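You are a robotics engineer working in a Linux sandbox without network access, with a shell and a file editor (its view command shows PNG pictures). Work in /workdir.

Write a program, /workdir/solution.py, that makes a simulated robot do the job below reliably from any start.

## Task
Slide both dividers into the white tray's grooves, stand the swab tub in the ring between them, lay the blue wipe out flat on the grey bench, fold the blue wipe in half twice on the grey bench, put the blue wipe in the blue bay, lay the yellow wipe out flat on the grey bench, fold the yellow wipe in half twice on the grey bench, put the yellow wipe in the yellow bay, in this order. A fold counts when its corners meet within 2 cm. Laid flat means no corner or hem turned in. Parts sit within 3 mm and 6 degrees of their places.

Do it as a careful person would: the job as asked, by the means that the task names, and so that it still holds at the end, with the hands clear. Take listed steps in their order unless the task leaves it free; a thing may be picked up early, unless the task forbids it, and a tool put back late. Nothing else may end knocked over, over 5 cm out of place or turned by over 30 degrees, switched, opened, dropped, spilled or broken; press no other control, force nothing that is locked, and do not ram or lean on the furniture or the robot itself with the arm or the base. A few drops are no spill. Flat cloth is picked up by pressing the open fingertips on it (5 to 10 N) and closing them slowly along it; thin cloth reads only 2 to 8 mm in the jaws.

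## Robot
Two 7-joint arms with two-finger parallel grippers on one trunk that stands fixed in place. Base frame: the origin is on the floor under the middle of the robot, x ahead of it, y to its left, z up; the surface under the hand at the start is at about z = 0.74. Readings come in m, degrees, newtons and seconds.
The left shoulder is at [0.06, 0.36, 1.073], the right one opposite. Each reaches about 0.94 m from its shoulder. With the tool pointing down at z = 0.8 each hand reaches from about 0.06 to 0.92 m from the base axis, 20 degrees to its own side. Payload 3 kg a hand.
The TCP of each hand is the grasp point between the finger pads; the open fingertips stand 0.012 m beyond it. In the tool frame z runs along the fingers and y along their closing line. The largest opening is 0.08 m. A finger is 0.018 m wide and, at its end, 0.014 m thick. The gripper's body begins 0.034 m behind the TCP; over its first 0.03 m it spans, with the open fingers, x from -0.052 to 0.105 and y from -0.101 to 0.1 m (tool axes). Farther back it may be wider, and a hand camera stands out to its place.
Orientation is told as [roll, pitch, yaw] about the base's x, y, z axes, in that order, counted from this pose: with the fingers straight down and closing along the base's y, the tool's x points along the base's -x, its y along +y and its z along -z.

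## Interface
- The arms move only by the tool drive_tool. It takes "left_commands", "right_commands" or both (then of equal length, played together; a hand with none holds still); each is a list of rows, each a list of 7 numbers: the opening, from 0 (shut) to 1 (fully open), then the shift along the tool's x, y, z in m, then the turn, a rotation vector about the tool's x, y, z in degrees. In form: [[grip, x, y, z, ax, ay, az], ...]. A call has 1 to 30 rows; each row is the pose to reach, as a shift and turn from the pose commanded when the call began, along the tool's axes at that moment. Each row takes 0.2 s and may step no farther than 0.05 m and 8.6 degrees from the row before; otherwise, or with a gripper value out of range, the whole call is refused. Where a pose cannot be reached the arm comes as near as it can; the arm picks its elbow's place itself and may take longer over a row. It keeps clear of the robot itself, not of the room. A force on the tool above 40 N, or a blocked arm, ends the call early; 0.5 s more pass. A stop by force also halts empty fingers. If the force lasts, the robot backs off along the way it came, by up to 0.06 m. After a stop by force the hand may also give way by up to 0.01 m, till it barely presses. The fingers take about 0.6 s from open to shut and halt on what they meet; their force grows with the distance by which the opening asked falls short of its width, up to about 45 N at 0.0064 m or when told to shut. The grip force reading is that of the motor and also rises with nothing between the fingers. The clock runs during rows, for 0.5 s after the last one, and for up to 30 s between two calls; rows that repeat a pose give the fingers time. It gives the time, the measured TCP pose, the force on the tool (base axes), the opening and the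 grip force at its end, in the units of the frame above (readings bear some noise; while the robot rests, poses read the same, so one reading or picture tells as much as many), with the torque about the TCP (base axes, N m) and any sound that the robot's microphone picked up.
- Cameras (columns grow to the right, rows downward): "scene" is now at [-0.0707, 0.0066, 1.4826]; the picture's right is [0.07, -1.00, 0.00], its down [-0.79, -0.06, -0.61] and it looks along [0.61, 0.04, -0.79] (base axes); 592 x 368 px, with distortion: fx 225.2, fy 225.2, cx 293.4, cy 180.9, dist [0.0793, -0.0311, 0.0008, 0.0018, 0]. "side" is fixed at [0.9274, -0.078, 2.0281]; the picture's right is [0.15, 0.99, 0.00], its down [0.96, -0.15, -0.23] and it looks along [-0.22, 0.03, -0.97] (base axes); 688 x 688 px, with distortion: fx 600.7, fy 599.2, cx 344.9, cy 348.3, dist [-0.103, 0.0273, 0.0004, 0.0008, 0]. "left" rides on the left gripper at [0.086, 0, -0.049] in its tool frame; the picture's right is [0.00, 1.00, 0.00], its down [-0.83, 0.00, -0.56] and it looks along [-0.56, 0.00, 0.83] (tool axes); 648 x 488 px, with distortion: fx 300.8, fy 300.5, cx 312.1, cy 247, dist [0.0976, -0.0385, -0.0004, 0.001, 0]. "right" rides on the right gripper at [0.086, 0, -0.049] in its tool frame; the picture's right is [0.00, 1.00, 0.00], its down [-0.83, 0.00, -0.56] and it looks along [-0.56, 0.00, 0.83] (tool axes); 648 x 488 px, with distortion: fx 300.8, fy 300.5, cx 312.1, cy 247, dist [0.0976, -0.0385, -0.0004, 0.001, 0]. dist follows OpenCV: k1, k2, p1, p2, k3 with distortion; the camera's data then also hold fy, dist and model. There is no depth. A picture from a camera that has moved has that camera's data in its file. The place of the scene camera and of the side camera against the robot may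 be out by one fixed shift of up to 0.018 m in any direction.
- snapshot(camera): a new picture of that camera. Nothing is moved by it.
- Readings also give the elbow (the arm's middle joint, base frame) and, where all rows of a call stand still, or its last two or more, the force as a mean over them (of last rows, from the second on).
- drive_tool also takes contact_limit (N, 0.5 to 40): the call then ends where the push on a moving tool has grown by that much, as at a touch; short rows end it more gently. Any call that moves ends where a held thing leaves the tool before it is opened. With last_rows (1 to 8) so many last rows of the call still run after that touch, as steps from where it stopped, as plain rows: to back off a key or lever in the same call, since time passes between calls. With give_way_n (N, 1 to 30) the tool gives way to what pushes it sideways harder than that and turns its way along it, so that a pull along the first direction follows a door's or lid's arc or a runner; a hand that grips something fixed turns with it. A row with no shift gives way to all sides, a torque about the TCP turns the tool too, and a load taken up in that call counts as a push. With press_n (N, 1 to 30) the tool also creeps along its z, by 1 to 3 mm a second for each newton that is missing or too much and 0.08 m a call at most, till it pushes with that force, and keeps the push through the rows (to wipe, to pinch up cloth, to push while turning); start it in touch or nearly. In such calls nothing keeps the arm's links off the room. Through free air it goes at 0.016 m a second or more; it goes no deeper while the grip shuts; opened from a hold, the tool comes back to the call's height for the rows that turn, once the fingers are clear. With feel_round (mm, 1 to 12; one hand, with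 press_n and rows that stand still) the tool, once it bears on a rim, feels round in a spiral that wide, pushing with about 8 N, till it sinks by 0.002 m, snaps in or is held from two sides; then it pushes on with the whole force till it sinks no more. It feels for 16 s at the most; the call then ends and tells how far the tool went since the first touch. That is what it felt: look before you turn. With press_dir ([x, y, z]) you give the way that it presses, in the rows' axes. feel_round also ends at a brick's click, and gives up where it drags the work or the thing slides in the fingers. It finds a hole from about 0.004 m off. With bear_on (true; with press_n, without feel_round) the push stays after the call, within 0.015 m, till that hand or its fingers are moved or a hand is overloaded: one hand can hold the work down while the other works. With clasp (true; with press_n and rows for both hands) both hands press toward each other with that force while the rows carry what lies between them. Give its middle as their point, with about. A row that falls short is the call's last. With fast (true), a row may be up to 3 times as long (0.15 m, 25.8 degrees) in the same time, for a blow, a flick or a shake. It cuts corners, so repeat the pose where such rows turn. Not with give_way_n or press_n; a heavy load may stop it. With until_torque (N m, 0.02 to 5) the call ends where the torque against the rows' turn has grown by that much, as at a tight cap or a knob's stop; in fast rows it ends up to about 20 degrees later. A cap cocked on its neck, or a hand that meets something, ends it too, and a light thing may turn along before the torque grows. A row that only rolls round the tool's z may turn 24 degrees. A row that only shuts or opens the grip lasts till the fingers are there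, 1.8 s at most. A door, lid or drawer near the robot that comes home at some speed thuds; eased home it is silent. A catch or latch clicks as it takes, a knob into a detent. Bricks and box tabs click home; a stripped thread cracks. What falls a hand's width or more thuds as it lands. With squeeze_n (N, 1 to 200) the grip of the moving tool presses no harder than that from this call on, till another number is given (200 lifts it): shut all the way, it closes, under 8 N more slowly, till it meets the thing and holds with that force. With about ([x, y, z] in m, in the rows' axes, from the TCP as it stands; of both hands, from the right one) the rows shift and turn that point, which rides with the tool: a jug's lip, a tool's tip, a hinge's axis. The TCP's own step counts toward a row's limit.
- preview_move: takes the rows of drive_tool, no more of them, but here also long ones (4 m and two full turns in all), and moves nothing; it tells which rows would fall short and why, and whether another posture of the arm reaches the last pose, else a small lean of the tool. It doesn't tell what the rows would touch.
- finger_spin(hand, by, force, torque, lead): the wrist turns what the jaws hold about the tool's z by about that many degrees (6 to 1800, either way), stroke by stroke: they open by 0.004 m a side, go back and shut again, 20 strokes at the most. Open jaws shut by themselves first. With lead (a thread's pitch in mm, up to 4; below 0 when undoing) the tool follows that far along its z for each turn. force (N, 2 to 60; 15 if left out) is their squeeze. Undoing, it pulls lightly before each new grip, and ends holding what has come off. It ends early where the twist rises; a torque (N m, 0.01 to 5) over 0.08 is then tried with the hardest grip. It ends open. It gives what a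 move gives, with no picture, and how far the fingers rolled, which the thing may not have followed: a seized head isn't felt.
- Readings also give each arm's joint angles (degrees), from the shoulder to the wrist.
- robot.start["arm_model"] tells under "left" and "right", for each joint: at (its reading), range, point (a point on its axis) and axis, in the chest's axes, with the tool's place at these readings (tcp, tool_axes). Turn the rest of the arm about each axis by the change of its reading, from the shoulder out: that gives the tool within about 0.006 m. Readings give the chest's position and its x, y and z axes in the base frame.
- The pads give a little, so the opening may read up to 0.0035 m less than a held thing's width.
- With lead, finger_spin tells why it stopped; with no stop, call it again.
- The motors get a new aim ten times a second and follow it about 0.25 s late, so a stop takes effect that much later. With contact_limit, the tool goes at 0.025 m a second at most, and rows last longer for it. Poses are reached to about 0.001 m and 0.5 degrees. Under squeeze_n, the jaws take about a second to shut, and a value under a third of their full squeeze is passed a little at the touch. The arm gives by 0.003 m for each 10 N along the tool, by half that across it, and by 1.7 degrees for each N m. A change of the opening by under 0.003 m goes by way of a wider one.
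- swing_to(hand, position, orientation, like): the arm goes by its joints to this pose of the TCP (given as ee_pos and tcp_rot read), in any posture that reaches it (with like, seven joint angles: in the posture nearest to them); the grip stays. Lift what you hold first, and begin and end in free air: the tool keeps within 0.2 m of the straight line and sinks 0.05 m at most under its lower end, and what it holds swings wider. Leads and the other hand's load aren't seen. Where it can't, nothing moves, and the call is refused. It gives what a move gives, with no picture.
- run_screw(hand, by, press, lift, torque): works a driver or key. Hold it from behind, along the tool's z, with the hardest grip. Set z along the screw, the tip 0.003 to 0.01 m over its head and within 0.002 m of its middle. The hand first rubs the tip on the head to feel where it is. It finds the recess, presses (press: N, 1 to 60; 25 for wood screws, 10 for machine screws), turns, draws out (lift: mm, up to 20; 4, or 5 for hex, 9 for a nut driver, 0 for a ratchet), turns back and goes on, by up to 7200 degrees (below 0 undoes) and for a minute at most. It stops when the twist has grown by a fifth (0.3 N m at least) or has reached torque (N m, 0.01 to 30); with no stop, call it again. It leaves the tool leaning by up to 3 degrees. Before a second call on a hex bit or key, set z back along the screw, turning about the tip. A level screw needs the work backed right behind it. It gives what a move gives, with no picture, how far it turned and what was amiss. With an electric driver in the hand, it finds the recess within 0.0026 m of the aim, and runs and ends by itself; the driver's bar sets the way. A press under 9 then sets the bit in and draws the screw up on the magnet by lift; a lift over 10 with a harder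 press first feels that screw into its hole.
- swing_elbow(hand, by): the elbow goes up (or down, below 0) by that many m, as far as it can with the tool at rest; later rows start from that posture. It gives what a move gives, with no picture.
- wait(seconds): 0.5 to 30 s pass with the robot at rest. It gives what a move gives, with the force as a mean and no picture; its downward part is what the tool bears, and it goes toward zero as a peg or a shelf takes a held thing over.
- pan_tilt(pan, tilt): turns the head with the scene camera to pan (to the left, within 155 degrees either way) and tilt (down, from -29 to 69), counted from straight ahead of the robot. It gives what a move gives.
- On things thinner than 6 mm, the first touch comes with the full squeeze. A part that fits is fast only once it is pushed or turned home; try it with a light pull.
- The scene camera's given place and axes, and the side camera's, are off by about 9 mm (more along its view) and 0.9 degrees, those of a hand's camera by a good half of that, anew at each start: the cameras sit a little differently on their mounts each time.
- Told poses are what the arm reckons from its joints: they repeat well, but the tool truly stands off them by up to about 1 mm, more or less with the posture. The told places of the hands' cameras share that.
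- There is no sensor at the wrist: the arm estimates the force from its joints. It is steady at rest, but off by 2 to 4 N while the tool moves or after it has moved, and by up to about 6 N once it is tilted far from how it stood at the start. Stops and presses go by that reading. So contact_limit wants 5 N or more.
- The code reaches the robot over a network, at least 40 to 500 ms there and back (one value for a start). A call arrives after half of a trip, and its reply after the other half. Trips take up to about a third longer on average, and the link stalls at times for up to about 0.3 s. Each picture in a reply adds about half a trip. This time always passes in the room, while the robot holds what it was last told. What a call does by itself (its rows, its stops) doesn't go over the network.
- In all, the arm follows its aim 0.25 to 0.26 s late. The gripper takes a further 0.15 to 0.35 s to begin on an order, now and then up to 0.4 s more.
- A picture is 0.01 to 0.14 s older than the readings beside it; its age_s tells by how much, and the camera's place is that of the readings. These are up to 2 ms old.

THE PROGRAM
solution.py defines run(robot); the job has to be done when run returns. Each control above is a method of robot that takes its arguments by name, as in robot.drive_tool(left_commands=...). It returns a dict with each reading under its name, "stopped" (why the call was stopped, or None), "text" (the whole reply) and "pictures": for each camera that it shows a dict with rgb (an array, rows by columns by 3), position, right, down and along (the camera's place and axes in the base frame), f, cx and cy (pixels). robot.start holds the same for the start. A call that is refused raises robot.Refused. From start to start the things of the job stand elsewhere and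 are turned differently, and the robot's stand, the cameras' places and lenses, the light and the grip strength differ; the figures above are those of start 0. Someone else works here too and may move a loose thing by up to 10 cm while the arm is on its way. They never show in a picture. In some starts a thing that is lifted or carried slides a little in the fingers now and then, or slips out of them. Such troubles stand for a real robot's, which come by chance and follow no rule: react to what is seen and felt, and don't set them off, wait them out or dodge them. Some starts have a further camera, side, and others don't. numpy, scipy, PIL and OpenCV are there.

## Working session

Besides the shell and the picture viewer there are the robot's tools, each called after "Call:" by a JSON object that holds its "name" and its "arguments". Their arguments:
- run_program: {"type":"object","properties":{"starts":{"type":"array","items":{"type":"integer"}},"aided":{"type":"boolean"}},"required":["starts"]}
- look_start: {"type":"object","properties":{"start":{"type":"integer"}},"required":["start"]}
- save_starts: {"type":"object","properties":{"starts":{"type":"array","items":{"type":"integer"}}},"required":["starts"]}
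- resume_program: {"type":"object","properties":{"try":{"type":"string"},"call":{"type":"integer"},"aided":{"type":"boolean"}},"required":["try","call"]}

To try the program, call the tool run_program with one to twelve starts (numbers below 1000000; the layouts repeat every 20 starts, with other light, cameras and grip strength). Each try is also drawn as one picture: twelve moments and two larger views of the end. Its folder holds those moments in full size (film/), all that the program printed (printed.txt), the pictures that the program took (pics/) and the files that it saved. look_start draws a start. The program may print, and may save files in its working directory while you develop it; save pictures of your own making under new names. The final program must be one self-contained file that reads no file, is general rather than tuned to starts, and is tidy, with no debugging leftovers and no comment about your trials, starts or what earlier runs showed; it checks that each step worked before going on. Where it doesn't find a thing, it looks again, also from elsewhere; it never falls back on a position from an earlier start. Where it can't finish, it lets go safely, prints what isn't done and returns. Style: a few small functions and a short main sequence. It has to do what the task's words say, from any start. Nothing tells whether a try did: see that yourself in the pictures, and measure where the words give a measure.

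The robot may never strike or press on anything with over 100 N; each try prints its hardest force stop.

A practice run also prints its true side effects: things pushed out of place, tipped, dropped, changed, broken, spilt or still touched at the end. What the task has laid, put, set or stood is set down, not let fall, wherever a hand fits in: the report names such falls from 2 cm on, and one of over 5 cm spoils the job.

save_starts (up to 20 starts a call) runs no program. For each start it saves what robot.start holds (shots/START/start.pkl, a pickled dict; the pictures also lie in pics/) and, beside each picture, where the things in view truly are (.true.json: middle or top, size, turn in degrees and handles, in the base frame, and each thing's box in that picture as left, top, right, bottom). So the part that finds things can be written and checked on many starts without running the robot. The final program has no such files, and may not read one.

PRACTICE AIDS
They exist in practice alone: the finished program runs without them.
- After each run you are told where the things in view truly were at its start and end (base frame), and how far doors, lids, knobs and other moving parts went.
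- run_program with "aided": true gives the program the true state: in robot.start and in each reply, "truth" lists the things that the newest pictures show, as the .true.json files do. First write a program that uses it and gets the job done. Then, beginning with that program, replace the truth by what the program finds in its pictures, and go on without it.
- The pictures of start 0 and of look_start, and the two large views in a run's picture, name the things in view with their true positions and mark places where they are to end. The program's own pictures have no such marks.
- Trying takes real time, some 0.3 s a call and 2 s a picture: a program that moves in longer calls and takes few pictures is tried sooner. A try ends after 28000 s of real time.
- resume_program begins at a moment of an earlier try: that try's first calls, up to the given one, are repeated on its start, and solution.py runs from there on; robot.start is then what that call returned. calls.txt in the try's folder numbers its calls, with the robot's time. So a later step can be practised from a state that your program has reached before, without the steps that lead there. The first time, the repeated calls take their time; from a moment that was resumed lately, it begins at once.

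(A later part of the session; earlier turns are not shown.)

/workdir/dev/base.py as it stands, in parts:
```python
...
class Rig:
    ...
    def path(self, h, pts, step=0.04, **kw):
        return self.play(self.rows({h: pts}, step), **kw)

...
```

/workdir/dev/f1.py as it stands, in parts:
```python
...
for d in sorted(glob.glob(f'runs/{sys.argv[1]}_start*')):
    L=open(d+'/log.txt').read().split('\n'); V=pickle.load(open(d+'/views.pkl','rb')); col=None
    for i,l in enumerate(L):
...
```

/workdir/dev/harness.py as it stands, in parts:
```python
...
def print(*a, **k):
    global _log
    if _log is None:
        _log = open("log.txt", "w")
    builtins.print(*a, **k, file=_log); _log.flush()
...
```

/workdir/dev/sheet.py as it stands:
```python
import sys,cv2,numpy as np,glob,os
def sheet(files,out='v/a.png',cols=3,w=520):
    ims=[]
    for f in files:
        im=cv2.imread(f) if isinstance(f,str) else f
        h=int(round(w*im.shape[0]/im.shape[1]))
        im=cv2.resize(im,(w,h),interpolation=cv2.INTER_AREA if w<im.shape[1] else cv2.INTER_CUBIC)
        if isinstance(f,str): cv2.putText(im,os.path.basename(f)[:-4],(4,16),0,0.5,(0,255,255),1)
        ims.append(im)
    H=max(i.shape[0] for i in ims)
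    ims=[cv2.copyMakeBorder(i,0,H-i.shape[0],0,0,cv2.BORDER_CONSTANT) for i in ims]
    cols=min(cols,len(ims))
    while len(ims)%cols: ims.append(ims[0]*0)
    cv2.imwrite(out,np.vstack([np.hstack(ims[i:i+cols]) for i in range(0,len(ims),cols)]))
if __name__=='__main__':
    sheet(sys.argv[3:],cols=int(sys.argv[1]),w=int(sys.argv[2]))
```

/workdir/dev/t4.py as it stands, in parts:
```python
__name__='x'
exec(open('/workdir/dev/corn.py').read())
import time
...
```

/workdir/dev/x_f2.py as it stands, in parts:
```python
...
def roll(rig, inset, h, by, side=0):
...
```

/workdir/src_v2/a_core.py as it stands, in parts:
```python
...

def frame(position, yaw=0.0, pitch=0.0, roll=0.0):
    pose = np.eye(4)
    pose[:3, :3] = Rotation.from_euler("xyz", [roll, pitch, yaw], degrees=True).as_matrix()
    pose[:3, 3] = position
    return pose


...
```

Call:
{"name": "run_program", "arguments": {"starts": [60,61,62,63,64,65,66,67,68,69,70,71], "aided": true}}

```text
start 60: the program ran to its end; ended at 475 s after 207 calls; force stops 0; side effects: none; picture: runs/033_start60/film.png
truly, at the start (base frame, m): red divider middle [0.792, -0.352, 0.774], turned -83.0 degrees; red divider middle [0.836, -0.346, 0.774], turned -83.0 degrees; swab tub middle [0.794, -0.056, 0.785], turned -125.0 degrees; blue wipe middle [0.674, 0.419, 0.758], its own corners [[0.61, 0.477, 0.741], [0.615, 0.39, 0.741], [0.664, 0.314, 0.741], [0.759, 0.481, 0.745]], 32% lying open; grey bench top [0.62, 0.052, 0.74], turned -90.0 degrees; blue bay top [0.64, -0.187, 0.744], turned 180.0 degrees; yellow wipe middle [0.702, 0.123, 0.755], its own corners [[0.743, 0.062, 0.741], [0.78, 0.173, 0.764], [0.65, 0.233, 0.741], [0.632, 0.016, 0.745]], 43% lying open; yellow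 bay top [0.64, -0.409, 0.744], turned 180.0 degrees; white tray middle [0.64, -0.298, 0.762], turned 180.0 degrees; black slotted rest middle [0.814, -0.349, 0.75], turned -83.0 degrees
truly, at the end (base frame, m): red divider middle [0.792, -0.352, 0.774], turned -83.0 degrees; red divider middle [0.836, -0.346, 0.774], turned -83.0 degrees; swab tub middle [0.794, -0.056, 0.785], turned -125.0 degrees; blue wipe middle [0.674, 0.419, 0.758], its own corners [[0.61, 0.477, 0.741], [0.615, 0.39, 0.741], [0.664, 0.314, 0.741], [0.759, 0.481, 0.745]], 32% lying open; grey bench top [0.62, 0.052, 0.74], turned -90.0 degrees; blue bay top [0.64, -0.187, 0.744], turned 180.0 degrees; yellow wipe middle [0.418, 0.009, 0.744], its own corners [[0.487, -0.048, 0.742], [0.468, -0.054, 0.741], [0.476, -0.046, 0.745], [0.489, -0.035, 0.742]], 29% lying open; yellow bay top [0.64, -0.409, 0.744], turned 180.0 degrees; white tray middle [0.64, -0.298, 0.762], turned 180.0 degrees; black slotted rest middle [0.814, -0.349, 0.75], turned -83.0 degrees
on.py", line 760, in lay_flat
    raise Failed(f"the {colour} wipe could not be laid flat")
<run_path>.Failed: the yellow wipe could not be laid flat

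real 791 elbows [0.3619, -0.37]

start 61: the program ran to its end; ended at 531 s after 276 calls; force stops 0; side effects: none; picture: runs/033_start61/film.png
truly, at the start (base frame, m): red divider middle [0.843, -0.231, 0.774], turned -113.0 degrees; red divider middle [0.883, -0.248, 0.774], turned -113.0 degrees; swab tub middle [0.779, -0.055, 0.785], turned -73.0 degrees; blue wipe middle [0.677, 0.401, 0.758], its own corners [[0.597, 0.415, 0.741], [0.633, 0.354, 0.741], [0.696, 0.306, 0.741], [0.733, 0.494, 0.746]], 33% lying open; grey bench top [0.62, 0.052, 0.74], turned -90.0 degrees; blue bay top [0.64, -0.187, 0.744], turned 180.0 degrees; yellow wipe middle [0.753, 0.086, 0.755], its own corners [[0.783, 0.037, 0.743], [0.818, 0.166, 0.741], [0.717, 0.175, 0.741], [0.715, -0.03, 0.746]], 39% lying open; yellow bay top [0.64, -0.409, 0.744], turned 180.0 degrees; white tray middle [0.64, -0.298, 0.762], turned 180.0 degrees
truly, at the end (base frame, m): red divider middle [0.843, -0.231, 0.774], turned -113.0 degrees; red divider middle [0.883, -0.248, 0.774], turned -113.0 degrees; swab tub middle [0.779, -0.055, 0.785], turned -73.0 degrees; blue wipe middle [0.677, 0.401, 0.758], its own corners [[0.597, 0.415, 0.741], [0.633, 0.354, 0.741], [0.696, 0.306, 0.741], [0.733, 0.494, 0.746]], 33% lying open; grey bench top [0.62, 0.052, 0.74], turned -90.0 degrees; blue bay top [0.64, -0.187, 0.744], turned 180.0 degrees; yellow wipe middle [0.419, 0.01, 0.744], its own corners [[0.364, -0.053, 0.741], [0.357, -0.035, 0.741], [0.335, -0.021, 0.741], [0.363, -0.052, 0.743]], 30% lying open; yellow bay top [0.64, -0.409, 0.744], turned 180.0 degrees; white tray middle [0.64, -0.298, 0.762], turned 180.0 degrees; black slotted rest middle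 [0.863, -0.239, 0.75], turned -113.0 degrees
on.py", line 760, in lay_flat
    raise Failed(f"the {colour} wipe could not be laid flat")
<run_path>.Failed: the yellow wipe could not be laid flat

real 874 elbows [0.388, -0.3692]

start 62: the program ran to its end; ended at 336 s after 172 calls; force stops 0; side effects: none; picture: runs/033_start62/film.png
truly, at the start (base frame, m): red divider middle [0.787, -0.265, 0.774], turned -75.0 degrees; red divider middle [0.83, -0.254, 0.774], turned -75.0 degrees; swab tub middle [0.857, -0.039, 0.785], turned -138.0 degrees; blue wipe middle [0.616, 0.391, 0.757], its own corners [[0.575, 0.424, 0.741], [0.547, 0.365, 0.759], [0.615, 0.264, 0.741], [0.724, 0.431, 0.746]], 37% lying open; grey bench top [0.62, 0.052, 0.74], turned -90.0 degrees; blue bay top [0.64, -0.187, 0.744], turned 180.0 degrees; yellow wipe middle [0.771, 0.077, 0.754], its own corners [[0.806, 0.043, 0.742], [0.837, 0.151, 0.751], [0.709, 0.172, 0.741], [0.714, -0.045, 0.744]], 46% lying open; yellow bay top [0.64, -0.409, 0.744], turned 180.0 degrees; white tray middle [0.64, -0.298, 0.762], turned 180.0 degrees; black slotted rest middle [0.809, -0.259, 0.75], turned -75.0 degrees
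truly, at the end (base frame, m): red divider middle [0.787, -0.265, 0.774], turned -75.0 degrees; red divider middle [0.83, -0.254, 0.774], turned -75.0 degrees; swab tub middle [0.857, -0.039, 0.785], turned -138.0 degrees; blue wipe middle [0.616, 0.391, 0.757], its own corners [[0.575, 0.424, 0.741], [0.547, 0.365, 0.759], [0.615, 0.264, 0.741], [0.724, 0.431, 0.746]], 37% lying open; grey bench top [0.62, 0.052, 0.74], turned -90.0 degrees; blue bay top [0.64, -0.187, 0.744], turned 180.0 degrees; yellow wipe middle [0.399, 0.008, 0.742], its own corners [[0.277, -0.05, 0.751], [0.521, -0.047, 0.743], [0.523, -0.05, 0.742], [0.275, -0.05, 0.741]], 50% lying open; yellow bay top [0.64, -0.409, 0.744], turned 180.0 degrees; white tray middle [0.64, -0.298, 0.762], turned 180.0 degrees; black slotted rest middle [0.809, -0.259, 0.75], turned -75.0 degrees
on.py", line 760, in lay_flat
    raise Failed(f"the {colour} wipe could not be laid flat")
<run_path>.Failed: the yellow wipe could not be laid flat

real 609 elbows [0.3511, -0.3719]

start 63: the program ran to its end; ended at 351 s after 202 calls; force stops 0; side effects: none; picture: runs/033_start63/film.png
truly, at the start (base frame, m): red divider middle [0.795, -0.312, 0.774], turned -96.0 degrees; red divider middle [0.838, -0.316, 0.774], turned -96.0 degrees; swab tub middle [0.788, -0.166, 0.785], turned 70.0 degrees; blue wipe middle [0.693, 0.393, 0.76], its own corners [[0.632, 0.452, 0.741], [0.615, 0.366, 0.741], [0.679, 0.309, 0.741], [0.775, 0.453, 0.745]], 32% lying open; grey bench top [0.62, 0.052, 0.74], turned -90.0 degrees; blue bay top [0.64, -0.187, 0.744], turned 180.0 degrees; yellow wipe middle [0.723, 0.1, 0.756], its own corners [[0.755, 0.063, 0.741], [0.803, 0.145,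 0.779], [0.685, 0.211, 0.741], [0.63, 0.009, 0.743]], 42% lying open; yellow bay top [0.64, -0.409, 0.744], turned 180.0 degrees; white tray middle [0.64, -0.298, 0.762], turned 180.0 degrees; black slotted rest middle [0.816, -0.314, 0.75], turned -96.0 degrees
truly, at the end (base frame, m): red divider middle [0.795, -0.312, 0.774], turned -96.0 degrees; red divider middle [0.838, -0.316, 0.774], turned -96.0 degrees; swab tub middle [0.788, -0.166, 0.785], turned 70.0 degrees; blue wipe middle [0.693, 0.393, 0.76], its own corners [[0.632, 0.452, 0.741], [0.615, 0.366, 0.741], [0.679, 0.309, 0.741], [0.775, 0.453, 0.745]], 32% lying open; grey bench top [0.62, 0.052, 0.74], turned -90.0 degrees; blue bay top [0.64, -0.187, 0.744], turned 180.0 degrees; yellow wipe middle [0.399, 0.005, 0.742], its own corners [[0.274, -0.054, 0.741], [0.278, -0.053, 0.743], [0.521, -0.051, 0.743], [0.522, -0.051, 0.741]], 53% lying open; yellow bay top [0.64, -0.409, 0.744], turned 180.0 degrees; white tray middle [0.64, -0.298, 0.762], turned 180.0 degrees; black slotted rest middle [0.816, -0.314, 0.75], turned -96.0 degrees
on.py", line 760, in lay_flat
    raise Failed(f"the {colour} wipe could not be laid flat")
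<run_path>.Failed: the yellow wipe could not be laid flat

real 596 elbows [0.3672, -0.371]

start 64: the program ran to its end; ended at 448 s after 214 calls; force stops 0; side effects: none; picture: runs/033_start64/film.png
truly, at the start (base frame, m): red divider middle [0.839, -0.273, 0.774], turned -86.0 degrees; red divider middle [0.883, -0.27, 0.774], turned -86.0 degrees; swab tub middle [0.773, -0.015, 0.785], turned -66.0 degrees; blue wipe middle [0.641, 0.398, 0.76], its own corners [[0.567, 0.417, 0.742], [0.586, 0.33, 0.741], [0.659, 0.294, 0.741], [0.713, 0.483, 0.745]], 36% lying open; grey bench top [0.62, 0.052, 0.74], turned -90.0 degrees; blue bay top [0.64, -0.187, 0.744], turned 180.0 degrees; yellow wipe middle [0.701, 0.117, 0.753], its own corners [[0.721, 0.088, 0.747], [0.755, 0.193, 0.742], [0.653, 0.213, 0.741], [0.648, -0.001, 0.743]], 42% lying open; yellow bay top [0.64, -0.409, 0.744], turned 180.0 degrees; white tray middle [0.64, -0.298, 0.762], turned 180.0 degrees
truly, at the end (base frame, m): red divider middle [0.839, -0.273, 0.774], turned -86.0 degrees; red divider middle [0.883, -0.27, 0.774], turned -86.0 degrees; swab tub middle [0.773, -0.015, 0.785], turned -66.0 degrees; blue wipe middle [0.641, 0.398, 0.76], its own corners [[0.567, 0.417, 0.742], [0.586, 0.33, 0.741], [0.659, 0.294, 0.741], [0.713, 0.483, 0.745]], 36% lying open; grey bench top [0.62, 0.052, 0.74], turned -90.0 degrees; blue bay top [0.64, -0.187, 0.744], turned 180.0 degrees; yellow wipe middle [0.418, 0.008, 0.744], its own corners [[0.487, -0.046, 0.742], [0.466, -0.055, 0.741], [0.475, -0.049, 0.744], [0.487, -0.041, 0.743]], 28% lying open; yellow bay top [0.64, -0.409, 0.744], turned 180.0 degrees; white tray middle [0.64, -0.298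, 0.762], turned 180.0 degrees; black slotted rest middle [0.861, -0.272, 0.75], turned -86.0 degrees
on.py", line 760, in lay_flat
    raise Failed(f"the {colour} wipe could not be laid flat")
<run_path>.Failed: the yellow wipe could not be laid flat

real 823 elbows [0.357, -0.3741]

start 65: the program ran to its end; ended at 385 s after 207 calls; force stops 0; side effects: none; picture: runs/033_start65/film.png
truly, at the start (base frame, m): red divider middle [0.778, -0.306, 0.774], turned -83.0 degrees; red divider middle [0.821, -0.3, 0.774], turned -83.0 degrees; swab tub middle [0.869, -0.039, 0.785], turned -48.0 degrees; blue wipe middle [0.634, 0.424, 0.758], its own corners [[0.59, 0.472, 0.741], [0.557, 0.397, 0.741], [0.609, 0.329, 0.741], [0.739, 0.453, 0.745]], 35% lying open; grey bench top [0.62, 0.052, 0.74], turned -90.0 degrees; blue bay top [0.64, -0.187, 0.744], turned 180.0 degrees; yellow wipe middle [0.716, 0.098, 0.755], its own corners [[0.749, 0.073, 0.745], [0.762, 0.186, 0.769], [0.677, 0.193, 0.741], [0.667, -0.021, 0.743]], 40% lying open; yellow bay top [0.64, -0.409, 0.744], turned 180.0 degrees; white tray middle [0.64, -0.298, 0.762], turned 180.0 degrees; black slotted rest middle [0.799, -0.303, 0.75], turned -83.0 degrees
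truly, at the end (base frame, m): red divider middle [0.778, -0.306, 0.774], turned -83.0 degrees; red divider middle [0.821, -0.3, 0.774], turned -83.0 degrees; swab tub middle [0.869, -0.039, 0.785], turned -48.0 degrees; blue wipe middle [0.634, 0.424, 0.758], its own corners [[0.59, 0.472, 0.741], [0.557, 0.397, 0.741], [0.609, 0.329, 0.741], [0.739, 0.453, 0.745]], 35% lying open; grey bench top [0.62, 0.052, 0.74], turned -90.0 degrees; blue bay top [0.64, -0.187, 0.744], turned 180.0 degrees; yellow wipe middle [0.396, 0.01, 0.744], its own corners [[0.496, 0.003, 0.741], [0.447, -0.055, 0.741], [0.436, -0.06, 0.742], [0.475, -0.014, 0.741]], 32% lying open; yellow bay top [0.64, -0.409, 0.744], turned 180.0 degrees; white tray middle [0.64, -0.298, 0.762], turned 180.0 degrees; black slotted rest middle [0.799, -0.303, 0.75], turned -83.0 degrees
on.py", line 760, in lay_flat
    raise Failed(f"the {colour} wipe could not be laid flat")
<run_path>.Failed: the yellow wipe could not be laid flat

real 628 elbows [0.3591, -0.3701]

start 66: the program ran to its end; ended at 358 s after 206 calls; force stops 0; side effects: none; picture: runs/033_start66/film.png
truly, at the start (base frame, m): red divider middle [0.793, -0.316, 0.774], turned -111.0 degrees; red divider middle [0.834, -0.332, 0.774], turned -111.0 degrees; swab tub middle [0.868, -0.104, 0.785], turned -23.0 degrees; blue wipe middle [0.686, 0.41, 0.756], its own corners [[0.635, 0.464, 0.741], [0.609, 0.399, 0.741], [0.679, 0.289, 0.742], [0.781, 0.454, 0.745]], 35% lying open; grey bench top [0.62, 0.052, 0.74], turned -90.0 degrees; blue bay top [0.64, -0.187, 0.744], turned 180.0 degrees; yellow wipe middle [0.79, 0.094, 0.756], its own corners [[0.83, 0.068, 0.741], [0.836, 0.187,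 0.741], [0.764, 0.176, 0.745], [0.741, -0.019, 0.745]], 37% lying open; yellow bay top [0.64, -0.409, 0.744], turned 180.0 degrees; white tray middle [0.64, -0.298, 0.762], turned 180.0 degrees
truly, at the end (base frame, m): red divider middle [0.793, -0.316, 0.774], turned -111.0 degrees; red divider middle [0.834, -0.332, 0.774], turned -111.0 degrees; swab tub middle [0.868, -0.104, 0.785], turned -23.0 degrees; blue wipe middle [0.686, 0.41, 0.756], its own corners [[0.635, 0.464, 0.741], [0.609, 0.399, 0.741], [0.679, 0.289, 0.742], [0.781, 0.454, 0.745]], 35% lying open; grey bench top [0.62, 0.052, 0.74], turned -90.0 degrees; blue bay top [0.64, -0.187, 0.744], turned 180.0 degrees; yellow wipe middle [0.424, 0.008, 0.744], its own corners [[0.361, -0.054, 0.741], [0.36, -0.054, 0.743], [0.357, -0.05, 0.748], [0.491, 0.028, 0.746]], 27% lying open; yellow bay top [0.64, -0.409, 0.744], turned 180.0 degrees; white tray middle [0.64, -0.298, 0.762], turned 180.0 degrees; black slotted rest middle [0.813, -0.324, 0.75], turned -111.0 degrees
on.py", line 760, in lay_flat
    raise Failed(f"the {colour} wipe could not be laid flat")
<run_path>.Failed: the yellow wipe could not be laid flat

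real 641 elbows [0.3639, -0.374]

start 67: the program ran to its end; ended at 375 s after 207 calls; force stops 0; side effects: none; picture: runs/033_start67/film.png
truly, at the start (base frame, m): red divider middle [0.805, -0.308, 0.774], turned -111.0 degrees; red divider middle [0.846, -0.324, 0.774], turned -111.0 degrees; swab tub middle [0.833, -0.005, 0.785], turned -55.0 degrees; blue wipe middle [0.664, 0.406, 0.757], its own corners [[0.613, 0.418, 0.741], [0.618, 0.336, 0.745], [0.721, 0.307, 0.744], [0.718, 0.497, 0.746]], 37% lying open; grey bench top [0.62, 0.052, 0.74], turned -90.0 degrees; blue bay top [0.64, -0.187, 0.744], turned 180.0 degrees; yellow wipe middle [0.735, 0.11, 0.755], its own corners [[0.754, 0.07, 0.741], [0.819, 0.146, 0.769], [0.664, 0.217, 0.741], [0.672, 0.008, 0.744]], 40% lying open; yellow bay top [0.64, -0.409, 0.744], turned 180.0 degrees; white tray middle [0.64, -0.298, 0.762], turned 180.0 degrees; black slotted rest middle [0.826, -0.316, 0.75], turned -111.0 degrees
truly, at the end (base frame, m): red divider middle [0.805, -0.308, 0.774], turned -111.0 degrees; red divider middle [0.846, -0.324, 0.774], turned -111.0 degrees; swab tub middle [0.833, -0.005, 0.785], turned -55.0 degrees; blue wipe middle [0.664, 0.406, 0.757], its own corners [[0.613, 0.418, 0.741], [0.618, 0.336, 0.745], [0.721, 0.307, 0.744], [0.718, 0.497, 0.746]], 37% lying open; grey bench top [0.62, 0.052, 0.74], turned -90.0 degrees; blue bay top [0.64, -0.187, 0.744], turned 180.0 degrees; yellow wipe middle [0.422, 0.009, 0.744], its own corners [[0.34, 0.056, 0.741], [0.367, 0.072, 0.741], [0.37, 0.068, 0.744], [0.372, 0.067, 0.743]], 29% lying open; yellow bay top [0.64, -0.409, 0.744], turned 180.0 degrees; white tray middle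 [0.64, -0.298, 0.762], turned 180.0 degrees; black slotted rest middle [0.826, -0.316, 0.75], turned -111.0 degrees
on.py", line 760, in lay_flat
    raise Failed(f"the {colour} wipe could not be laid flat")
<run_path>.Failed: the yellow wipe could not be laid flat

real 663 elbows [0.3501, -0.3687]

start 68: the program ran to its end; ended at 414 s after 205 calls; force stops 0; side effects: none; picture: runs/033_start68/film.png
truly, at the start (base frame, m): red divider middle [0.791, -0.253, 0.774], turned -87.0 degrees; red divider middle [0.835, -0.251, 0.774], turned -87.0 degrees; swab tub middle [0.765, 0.014, 0.785], turned -134.0 degrees; blue wipe middle [0.636, 0.381, 0.758], its own corners [[0.57, 0.433, 0.741], [0.545, 0.347, 0.741], [0.638, 0.279, 0.741], [0.719, 0.454, 0.745]], 35% lying open; grey bench top [0.62, 0.052, 0.74], turned -90.0 degrees; blue bay top [0.64, -0.187, 0.744], turned 180.0 degrees; yellow wipe middle [0.729, 0.118, 0.755], its own corners [[0.767, 0.065, 0.741], [0.823, 0.164, 0.753], [0.689, 0.229, 0.741], [0.659, 0.021, 0.742]], 41% lying open; yellow bay top [0.64, -0.409, 0.744], turned 180.0 degrees; white tray middle [0.64, -0.298, 0.762], turned 180.0 degrees; black slotted rest middle [0.813, -0.252, 0.75], turned -87.0 degrees
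truly, at the end (base frame, m): red divider middle [0.791, -0.253, 0.774], turned -87.0 degrees; red divider middle [0.835, -0.251, 0.774], turned -87.0 degrees; swab tub middle [0.765, 0.014, 0.785], turned -134.0 degrees; blue wipe middle [0.636, 0.381, 0.758], its own corners [[0.57, 0.433, 0.741], [0.545, 0.347, 0.741], [0.638, 0.279, 0.741], [0.719, 0.454, 0.745]], 35% lying open; grey bench top [0.62, 0.052, 0.74], turned -90.0 degrees; blue bay top [0.64, -0.187, 0.744], turned 180.0 degrees; yellow wipe middle [0.427, 0.011, 0.744], its own corners [[0.362, -0.052, 0.741], [0.362, -0.051, 0.743], [0.36, -0.049, 0.746], [0.495, 0.037, 0.746]], 27% lying open; yellow bay top [0.64, -0.409, 0.744], turned 180.0 degrees; white tray middle [0.64, -0.298, 0.762], turned 180.0 degrees; black slotted rest middle [0.813, -0.252, 0.75], turned -87.0 degrees
on.py", line 760, in lay_flat
    raise Failed(f"the {colour} wipe could not be laid flat")
<run_path>.Failed: the yellow wipe could not be laid flat

real 689 elbows [0.3692, -0.3689]

start 69: the program ran to its end; ended at 505 s after 294 calls; force stops 0; side effects: none; picture: runs/033_start69/film.png
truly, at the start (base frame, m): red divider middle [0.812, -0.229, 0.774], turned -108.0 degrees; red divider middle [0.854, -0.242, 0.774], turned -108.0 degrees; swab tub middle [0.752, -0.049, 0.785], turned 128.0 degrees; blue wipe middle [0.724, 0.392, 0.759], its own corners [[0.656, 0.408, 0.741], [0.681, 0.324, 0.741], [0.761, 0.298, 0.741], [0.77, 0.486, 0.745]], 33% lying open; grey bench top [0.62, 0.052, 0.74], turned -90.0 degrees; blue bay top [0.64, -0.187, 0.744], turned 180.0 degrees; yellow wipe middle [0.74, 0.113, 0.754], its own corners [[0.76, 0.07, 0.744], [0.802, 0.183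, 0.76], [0.705, 0.212, 0.741], [0.695, 0.004, 0.747]], 38% lying open; yellow bay top [0.64, -0.409, 0.744], turned 180.0 degrees; white tray middle [0.64, -0.298, 0.762], turned 180.0 degrees; black slotted rest middle [0.833, -0.235, 0.75], turned -108.0 degrees
truly, at the end (base frame, m): red divider middle [0.812, -0.229, 0.774], turned -108.0 degrees; red divider middle [0.854, -0.242, 0.774], turned -108.0 degrees; swab tub middle [0.752, -0.049, 0.785], turned 128.0 degrees; blue wipe middle [0.724, 0.392, 0.759], its own corners [[0.656, 0.408, 0.741], [0.681, 0.324, 0.741], [0.761, 0.298, 0.741], [0.77, 0.486, 0.745]], 33% lying open; grey bench top [0.62, 0.052, 0.74], turned -90.0 degrees; blue bay top [0.64, -0.187, 0.744], turned 180.0 degrees; yellow wipe middle [0.413, 0.008, 0.745], its own corners [[0.485, -0.052, 0.747], [0.472, -0.054, 0.741], [0.463, -0.048, 0.747], [0.463, -0.046, 0.745]], 28% lying open; yellow bay top [0.64, -0.409, 0.744], turned 180.0 degrees; white tray middle [0.64, -0.298, 0.762], turned 180.0 degrees; black slotted rest middle [0.833, -0.235, 0.75], turned -108.0 degrees
on.py", line 760, in lay_flat
    raise Failed(f"the {colour} wipe could not be laid flat")
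<run_path>.Failed: the yellow wipe could not be laid flat

real 834 elbows [0.3832, -0.3751]

start 70: the program ran to its end; ended at 402 s after 222 calls; force stops 2, the hardest at 45 N; side effects: none; picture: runs/033_start70/film.png
truly, at the start (base frame, m): red divider middle [0.776, -0.251, 0.774], turned -88.0 degrees; red divider middle [0.82, -0.25, 0.774], turned -88.0 degrees; swab tub middle [0.774, -0.023, 0.785], turned 123.0 degrees; blue wipe middle [0.681, 0.397, 0.758], its own corners [[0.608, 0.453, 0.741], [0.593, 0.372, 0.741], [0.675, 0.287, 0.741], [0.768, 0.452, 0.746]], 33% lying open; grey bench top [0.62, 0.052, 0.74], turned -90.0 degrees; blue bay top [0.64, -0.187, 0.744], turned 180.0 degrees; yellow wipe middle [0.824, 0.113, 0.756], its own corners [[0.857, 0.059, 0.743], [0.905, 0.147, 0.777], [0.749, 0.212, 0.741], [0.776, 0.01, 0.745]], 39% lying open; yellow bay top [0.64, -0.409, 0.744], turned 180.0 degrees; white tray middle [0.64, -0.298, 0.762], turned 180.0 degrees; black slotted rest middle [0.798, -0.25, 0.75], turned -88.0 degrees
truly, at the end (base frame, m): red divider middle [0.776, -0.251, 0.774], turned -88.0 degrees; red divider middle [0.82, -0.25, 0.774], turned -88.0 degrees; swab tub middle [0.781, -0.03, 0.785], turned 138.0 degrees; blue wipe middle [0.681, 0.397, 0.758], its own corners [[0.608, 0.453, 0.741], [0.593, 0.372, 0.741], [0.675, 0.287, 0.741], [0.768, 0.452, 0.746]], 33% lying open; grey bench top [0.62, 0.052, 0.74], turned -90.0 degrees; blue bay top [0.64, -0.187, 0.744], turned 180.0 degrees; yellow wipe middle [0.415, 0.016, 0.745], its own corners [[0.378, -0.047, 0.741], [0.37, -0.031, 0.741], [0.351, -0.053, 0.742], [0.349, -0.051, 0.741]], 29% lying open; yellow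 bay top [0.64, -0.409, 0.744], turned 180.0 degrees; white tray middle [0.64, -0.298, 0.762], turned 180.0 degrees; black slotted rest middle [0.798, -0.25, 0.75], turned -88.0 degrees
on.py", line 760, in lay_flat
    raise Failed(f"the {colour} wipe could not be laid flat")
<run_path>.Failed: the yellow wipe could not be laid flat

real 672 elbows [0.346, -0.3719]

start 71: the program ran to its end; ended at 458 s after 266 calls; force stops 0; side effects: none; picture: runs/033_start71/film.png
truly, at the start (base frame, m): red divider middle [0.777, -0.239, 0.774], turned -99.0 degrees; red divider middle [0.82, -0.246, 0.774], turned -99.0 degrees; swab tub middle [0.68, -0.018, 0.785], turned -155.0 degrees; blue wipe middle [0.658, 0.434, 0.758], its own corners [[0.607, 0.449, 0.741], [0.624, 0.37, 0.752], [0.66, 0.337, 0.741], [0.749, 0.492, 0.748]], 31% lying open; grey bench top [0.62, 0.052, 0.74], turned -90.0 degrees; blue bay top [0.64, -0.187, 0.744], turned 180.0 degrees; yellow wipe middle [0.818, 0.145, 0.757], its own corners [[0.858, 0.11, 0.741], [0.862, 0.23, 0.762], [0.766, 0.224, 0.743], [0.803, 0.032, 0.747]], 34% lying open; yellow bay top [0.64, -0.409, 0.744], turned 180.0 degrees; white tray middle [0.64, -0.298, 0.762], turned 180.0 degrees; black slotted rest middle [0.799, -0.243, 0.75], turned -99.0 degrees
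truly, at the end (base frame, m): red divider middle [0.777, -0.239, 0.774], turned -99.0 degrees; red divider middle [0.82, -0.246, 0.774], turned -99.0 degrees; swab tub middle [0.56, -0.049, 0.785], turned -21.0 degrees; blue wipe middle [0.658, 0.434, 0.758], its own corners [[0.607, 0.449, 0.741], [0.624, 0.37, 0.752], [0.66, 0.337, 0.741], [0.749, 0.492, 0.748]], 31% lying open; grey bench top [0.62, 0.052, 0.74], turned -90.0 degrees; blue bay top [0.64, -0.187, 0.744], turned 180.0 degrees; yellow wipe middle [0.413, 0.011, 0.744], its own corners [[0.453, 0.083, 0.742], [0.459, 0.071, 0.741], [0.482, 0.066, 0.741], [0.456, 0.082, 0.742]], 29% lying open; yellow bay top [0.64, -0.409, 0.744], turned 180.0 degrees; white tray middle [0.64, -0.298, 0.762], turned 180.0 degrees; black slotted rest middle [0.799, -0.243, 0.75], turned -99.0 degrees
on.py", line 760, in lay_flat
    raise Failed(f"the {colour} wipe could not be laid flat")
<run_path>.Failed: the yellow wipe could not be laid flat

real 807 elbows [0.3871, -0.3681]
```

```bash
cd /workdir && cat > dev/an.py <<'E'
import pickle,sys,glob,numpy as np
from itertools import combinations
def mm(x): return str(np.round(1000*np.array(x)).astype(int).tolist()).replace(' ','')
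def way(a): return np.array([np.cos(np.radians(a)),np.sin(np.radians(a)),0])
def worst(C): return max(np.linalg.norm(C[i]-C[j]) for i,j in combinations(range(4),2))
def load(runs):
    out=[]
    for run in runs.split(','):
        for f in sorted(glob.glob(f'/workdir/runs/{run}*/recs.pkl')):
            for r in pickle.load(open(f,'rb')):
                r['start']=f.split('start')[1].split('/')[0]; r['dir']=f[:-9]; out.append(r)
    return out
def axes(s):
    q=s['quad']; q=np.roll(q,-np.linalg.norm(q-np.median(s['C'],0),axis=1).argmin(),0)
    e=q[2]-q[3]; e/=np.linalg.norm(e); return np.array([np.cross(e,[0,0,1]),e,[0,0,1]]),q
def rel(r,tag,A=None):
    s=r[tag]; C=s['C'][r['order']]
    if A is None: A=axes(s)[0] if 'quad' in s else np.eye(3)
    return (C-C[3])[:3]@A.T
def stack(r,tag,A=None):
    if tag not in r or 'C' not in r[tag] or not r['order']: return '-'
    R=rel(r,tag,A); s=r[tag]
    t=f"d{mm(R[:,0])} e{mm(R[:,1])} z{mm(R[:,2])} W{mm(worst(s['C']))}"
    if tag=='post':
        t+=f" top{mm(s['top']-.74)}"
        if 'quad' in s: q=axes(s)[1]; t+=" "+mm(np.linalg.norm(q-np.roll(q,-1,0),axis=1))
    return t
def w(r): return '/'.join(','.join('%.1f'%(1000*x) for x in r[t]['widths']) for t in('shut','held') if t in r and 'widths' in r[t])
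def pre(r):
    s=r['pre'];C=s['C']; d,e=way(s['facing']),way(s['facing']+90)
    return mm([((C[i]+C[j]-2*s['mid'])@d,(C[i]-C[j])@e) for i,j in r['pairs']]) if r['pairs'] else '?'
def prs(r,t):
    return mm([(r[t]['C'][i]-r[t]['C'][j])[:2] for i,j in r['pairs']])+' W'+mm(max(np.linalg.norm(r[t]['C'][i]-r[t]['C'][j]) for i,j in r['pairs'])) if t in r and r['pairs'] else '-'
def par(r): return ' '.join(f"{k}={v*1000:g}" if isinstance(v,float) and abs(v)<.5 else f"{k}={v}" for k,v in r['par'].items())
if __name__=='__main__':
    R=load(sys.argv[1])
    for kind in sys.argv[2:]:
        print('==',kind)
        for r in sorted([r for r in R if r['kind']==kind and 'pre' in r],key=lambda r:[str(v) for v in r['par'].values()]):
            h=f"{r['start']}.{r['cycle']} {par(r)} w{w(r)}"
            if kind=='F1': print(h,'pre',pre(r),*(['open',prs(r,'open')] if 'open' in r else []),'->',prs(r,'post'),'top'+mm(r['post']['top']-.74) if 'post' in r else '')
            elif kind[:2]=='F2': print(h,'pre',pre(r),*(['open',stack(r,'open')] if 'open' in r else []),'->',stack(r,'post'))
            else: print(h,stack(r,'pre'),'->',stack(r,'post'))
E
python3 dev/an.py 033 F1 F2 F2c hop
```

```text
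== F1
61.0 op=28 smooth=1 iron=0 w2.0,2.0/2.0,2.0 pre [[1,3],[-2,0]] -> [[5,3],[6,5]] W8 top17
65.0 op=28 smooth=1 iron=0 w2.1,2.1/2.1,2.1 pre [[-5,0],[-7,0]] -> [[6,-1],[3,4]] W6 top12
66.0 op=28 smooth=1 iron=0 w2.2,1.9/2.2,1.9 pre [[-3,5],[-3,2]] -> [[6,2],[3,3]] W6 top16
67.0 op=28 smooth=1 iron=0 w2.2,2.0/2.2,2.0 pre [[-2,3],[-1,0]] -> [[4,2],[6,4]] W7 top17
71.0 op=28 smooth=1 iron=0 w2.1,2.1/2.1,2.1 pre [[2,6],[-3,1]] -> [[11,-1],[5,4]] W11 top20
64.0 op=40 smooth=0 iron=0 w2.4,2.4/2.4,2.4 pre [[-1,0],[-6,1]] -> [[3,1],[2,6]] W7 top16
68.0 op=40 smooth=0 iron=0 w2.6,2.3/2.6,2.3 pre [[2,3],[-4,-3]] -> [[5,1],[3,3]] W5 top14
63.0 op=40 smooth=0 iron=3 w2.4,2.0/2.4,2.0 pre [[-5,0],[-9,0]] open [[4,1],[6,6]] W9 -> [[1,1],[2,5]] W6 top13
69.0 op=40 smooth=1 iron=0 w2.0,2.0/2.0,2.0 pre [[-3,2],[-6,4]] -> [[5,2],[3,6]] W7 top17
70.0 op=40 smooth=1 iron=0 w2.2,2.4/2.2,2.4 pre [[1,2],[-1,1]] -> [[5,1],[5,4]] W7 top17
60.0 op=40 smooth=1 iron=3 w2.2,2.2/2.2,2.2 pre [[-4,3],[-7,1]] open [[3,2],[3,5]] W6 -> [[1,2],[1,5]] W6 top12
62.0 op=40 smooth=1 iron=3 w2.5,2.2/2.2,2.2 pre [[-2,-7],[3,1]] open [[-17,-2],[1,4]] W17 -> [[-16,-5],[1,4]] W17 top17
== F2
64.0 op=55 smooth=0 iron=5 lead=1 w5.1,4.8/4.8,3.6 pre [[5,0],[-2,-1]] open d[26,33,30] e[9,18,15] z[1,0,0] W38 -> d[22,34,31] e[6,16,14] z[1,1,0] W38 top29 [125,124,125,139]
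65.0 op=55 smooth=0 iron=5 lead=4 w8.8,8.8/7.1,8.6 pre [[0,-3],[-3,0]] open d[-4,27,50] e[-8,37,53] z[0,0,0] W81 -> d[-15,24,48] e[-6,40,55] z[0,0,0] W87 top28 [142,134,123,186]
61.0 op=55 smooth=1 iron=5 lead=1 w3.1,3.4/2.9,3.2 pre [[9,0],[0,0]] open d[26,19,21] e[8,8,11] z[0,1,0] W27 -> d[26,19,21] e[7,8,11] z[0,1,0] W27 top23 [128,124,124,130]
60.0 op=55 smooth=1 iron=5 lead=4 w9.0,4.2/9.0,4.2 pre [[4,-2],[-3,-2]] open d[27,51,45] e[-12,6,-8] z[8,0,2] W51 -> d[28,51,46] e[-10,7,-7] z[8,0,2] W51 top27 [127,121,124,133]
67.0 op=70 smooth=0 iron=0 lead=4 w8.5,4.0/3.5,3.7 pre [[8,-1],[0,-2]] -> d[1,-3,27] e[6,6,20] z[3,2,0] W33 top21 [130,121,125,147]
69.0 op=70 smooth=1 iron=0 lead=1 w4.1,4.1/3.7,4.1 pre [[3,-4],[-4,0]] -> d[15,9,18] e[6,8,5] z[4,3,2] W19 top32 [129,110,122,131]
70.0 op=70 smooth=1 iron=0 lead=1 w3.4,4.8/3.4,4.8 pre [[7,-1],[2,0]] -> d[18,15,11] e[-27,-24,5] z[1,0,0] W33 top36 [138,129,128,122]
71.0 op=70 smooth=1 iron=5 lead=1 w3.6,4.3/3.6,4.3 pre [[3,-4],[1,3]] open d[13,19,15] e[-10,2,6] z[1,0,0] W19 -> d[14,19,15] e[-8,3,7] z[2,0,0] W19 top27 [132,123,123,127]
== F2c
66.0 depth=16 iron=0 w1.9,2.6/1.9,1.6 pre [[5,-3],[1,0]] -> d[-5,-81,-1] e[-4,128,-3] z[7,6,-2] W153 top22 [123,124,121,125]
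68.0 depth=16 iron=0 w2.0,3.0/2.0,1.7 pre [[4,-4],[0,-2]] -> d[-1,-85,0] e[-2,133,-3] z[3,6,-2] W160 top23 [122,125,125,122]
63.0 depth=22 iron=5 w4.1,0.0 pre [[1,-2],[-5,-4]] -> -
== hop
69.0 side=far depth=26 off=0 w0.0 d[-9,-11,13] e[4,6,3] z[6,4,6] W25 -> d[-8,-11,13] e[4,7,2] z[6,4,6] W25 top31 [130,122,122,134]
71.0 side=hem depth=18 off=0 w1.8 d[5,9,4] e[-17,-5,-7] z[2,2,1] W18 -> d[0,6,2] e[-16,-5,-6] z[3,2,1] W16 top37 [134,123,120,117]
61.0 side=spine depth=18 off=0 w3.7 d[26,19,21] e[7,8,11] z[0,1,0] W27 -> d[10,19,21] e[-3,9,12] z[0,1,0] W24 top26 [127,126,120,130]
61.0 side=spine depth=18 off=0 w2.0 d[10,19,21] e[-3,9,12] z[0,1,0] W24 -> d[9,18,20] e[-3,10,13] z[0,1,0] W24 top27 [127,124,120,132]
61.0 side=spine depth=18 off=0 w2.0 d[9,18,20] e[-3,10,13] z[0,1,0] W24 -> d[8,18,20] e[-3,10,13] z[0,1,0] W24 top29 [127,123,120,134]
69.0 side=spine depth=18 off=0 w7.1/6.8 d[-3,-6,-1] e[-6,-2,-12] z[5,4,5] W13 -> d[0,0,11] e[4,8,3] z[5,4,4] W12 top29 [129,115,122,130]
69.0 side=spine depth=18 off=0 w4.1/3.7 d[-8,-11,13] e[4,7,2] z[6,4,6] W25 -> d[-10,-10,12] e[3,7,1] z[6,4,6] W23 top29 [129,127,119,134]
71.0 side=spine depth=18 off=12 w5.3/2.2 d[0,6,2] e[-16,-5,-6] z[3,2,1] W16 -> d[-11,7,8] e[-28,-7,-2] z[0,1,2] W33 top35 [150,124,124,120]
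69.0 side=spine depth=26 off=0 w3.1/3.1 d[15,9,18] e[6,8,5] z[4,3,2] W19 -> d[-3,-6,-1] e[-6,-2,-12] z[5,4,5] W13 top30 [133,114,122,119]
71.0 side=spine depth=26 off=0 w4.2/4.2 d[14,19,15] e[-8,3,7] z[2,0,0] W19 -> d[5,9,4] e[-17,-5,-7] z[2,2,1] W18 top37 [137,120,121,116]
61.0 side=spine depth=34 off=0 w3.1 d[8,18,20] e[-3,10,13] z[0,1,0] W24 -> d[-25,17,20] e[-28,10,13] z[0,1,0] W61 top27 [147,125,121,142]
69.0 side=spine depth=34 off=0 w3.7/3.7 d[0,0,11] e[4,8,3] z[5,4,4] W12 -> d[-9,-11,13] e[4,6,3] z[6,4,6] W25 top31 [130,120,122,134]
```

```bash
cd /workdir && cat > dev/pics.py <<'E'
import sys,glob,cv2,os,numpy as np
sys.path.insert(0,'/workdir/dev')
from an import *
from sheet import sheet
def shot(r,tag,cam):
    n=r[tag]['n']; fs=[f for f in sorted(glob.glob(r['dir']+f'/pics/*_{cam}.png'),key=lambda f:int(os.path.basename(f).split('_')[0]))]
    V=[v for v in pickle.load(open(r['dir']+'/views.pkl','rb')) if v['cam']==cam]
    fs=fs[-len(V):]
    k=[i for i,v in enumerate(V) if v['n']<=n][-1]
    im=cv2.imread(fs[k])
    if 'quad' in r[tag]:
        p=V[k]['pic']; c=r[tag]['quad'].mean(0)-p['position']; z=c@p['along']
        u,v=int(p['cx']+p['f']*(c@p['right'])/z),int(p['cy']+p['f']*(c@p['down'])/z)
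        h=int(p['f']*np.linalg.norm(r[tag]['quad']-r[tag]['quad'].mean(0),axis=1).max()/z*1.25)
        im=im[max(v-h,0):v+h,max(u-h*4//3,0):u+h*4//3]
    else: im=im[218:,140:500]
    im=cv2.resize(im,(400,300),interpolation=cv2.INTER_CUBIC)
    im=np.uint8(np.clip(im*(200/np.percentile(im,99)),0,255))
    cv2.putText(im,f"{r['start']}.{r['cycle']} {r['kind']} {tag} {cam}",(4,16),0,0.55,(255,255,255),1)
    return im
if __name__=='__main__':
    R=load(sys.argv[1]); kind=sys.argv[2]; tags=[t.split(':') for t in sys.argv[3].split(',')]; who=sys.argv[6:]
    ims=[shot(r,t,c) for r in R if r['kind']==kind and (not who or r['start'] in who or f"{r['start']}.{r['cycle']}" in who) and all(t in r for t,c in tags) for t,c in tags]
    sheet(ims,cols=int(sys.argv[4]),w=int(sys.argv[5]))
E
python3 dev/pics.py 033 F2 pre:left,shut:left,shut:right,post:left 4 340 60 61 64 65 69
```

```text
(no output)
```

View /workdir/v/a.png

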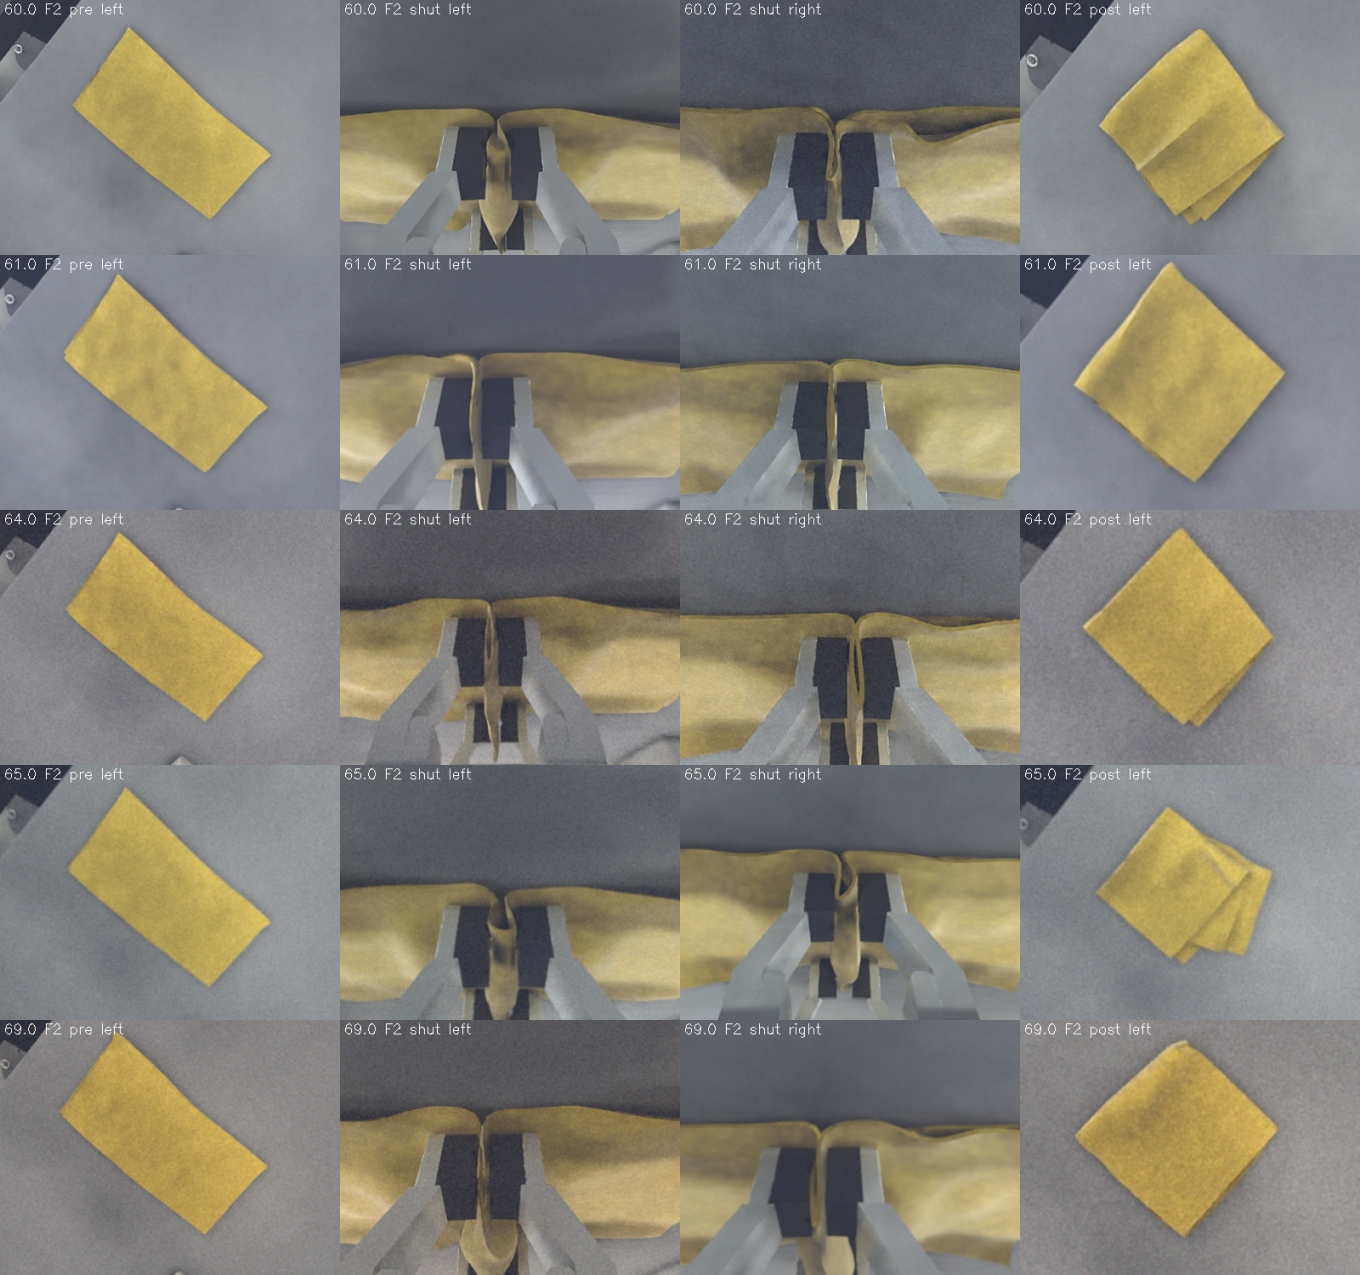

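```bash
cd /workdir && python3 - <<'E'
import sys; sys.path.insert(0,'dev')
from an import *
for r in load('033'):
    if r['kind']=='F2':
        h=r['held']; P=h['poses']['right'][:3,3]
        s=r['shut']; p=r['pre']; o=r['order']
        d=way(p['facing'])
        print(r['start'],par(r),w(r),'gathered',mm((p['C'][o]-s['C'][o])@d),'hang x',mm((h['C'][o]-P)[:,0]),'y',mm((h['C'][o]-P)[:,1]),'z',mm((h['C'][o]-P)[:,2]),'laid x',mm(r['post']['C'][o][:,0]-.345),'y',mm(r['post']['C'][o][:,1]-P[1]))
    if r['kind']=='F1' and r['start']<'64':
        h=r['held']; P=h['poses']['right'][:3,3]; o=[i for p in r['pairs'] for i in p]
        print('   F1',r['start'],par(r),'hang x',mm((h['C'][o]-P)[:,0]),'z',mm((h['C'][o]-P)[:,2]),'laid x',mm(r['post']['C'][o][:,0]-.345))
E
```

```text
   F1 60 op=40 smooth=1 iron=3 hang x [14,12,16,9] z [-125,-125,-122,-125] laid x [110,109,106,105]
60 op=55 smooth=1 iron=5 lead=4 9.0,4.2/9.0,4.2 gathered [27,17,-24,-29] hang x [4,2,-18,-24] y [-27,-3,-17,-25] z [-99,-126,-123,-100] laid x [36,60,54,9] y [-29,-14,-27,-16]
   F1 61 op=28 smooth=1 iron=0 hang x [4,1,7,1] z [-123,-124,-122,-123] laid x [110,105,109,103]
61 op=55 smooth=1 iron=5 lead=1 3.1,3.4/2.9,3.2 gathered [25,24,-27,-27] hang x [6,-1,-8,-14] y [-7,-2,1,-9] z [-110,-113,-122,-107] laid x [56,49,51,30] y [-8,-8,-5,-16]
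   F1 62 op=40 smooth=1 iron=3 hang x [25,1,-1,-15] z [-104,-122,-123,-122] laid x [59,75,108,107]
   F1 63 op=40 smooth=0 iron=3 hang x [-5,-7,3,-3] z [-124,-125,-122,-123] laid x [108,107,104,102]
64 op=55 smooth=0 iron=5 lead=1 5.1,4.8/4.8,3.6 gathered [26,18,-22,-24] hang x [6,3,-14,-17] y [-17,-1,-2,-15] z [-110,-126,-125,-106] laid x [66,79,76,44] y [-17,-8,-10,-22]
65 op=55 smooth=0 iron=5 lead=4 8.8,8.8/7.1,8.6 gathered [21,19,-16,-21] hang x [10,16,-27,-1] y [-14,33,44,1] z [-111,-142,-149,-121] laid x [67,105,128,82] y [-12,35,50,-6]
67 op=70 smooth=0 iron=0 lead=4 8.5,4.0/3.5,3.7 gathered [34,32,-31,-32] hang x [15,12,-21,-18] y [-18,-15,-4,-22] z [-96,-98,-130,-108] laid x [99,95,124,98] y [-8,-8,7,-14]
69 op=70 smooth=1 iron=0 lead=1 4.1,4.1/3.7,4.1 gathered [33,33,-32,-32] hang x [0,-3,-3,-25] y [-15,-7,-9,-12] z [-99,-102,-115,-103] laid x [91,85,94,75] y [-11,-8,-12,-15]
70 op=70 smooth=1 iron=0 lead=1 3.4,4.8/3.4,4.8 gathered [32,30,-28,-28] hang x [6,3,-22,-24] y [-9,-7,13,9] z [-111,-111,-112,-106] laid x [103,100,95,84] y [-12,-9,20,15]
71 op=70 smooth=1 iron=5 lead=1 3.6,4.3/3.6,4.3 gathered [33,28,-30,-32] hang x [12,9,-11,-17] y [-21,-2,-2,-6] z [-97,-113,-113,-107] laid x [50,55,51,36] y [-20,-9,-5,-11]
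```

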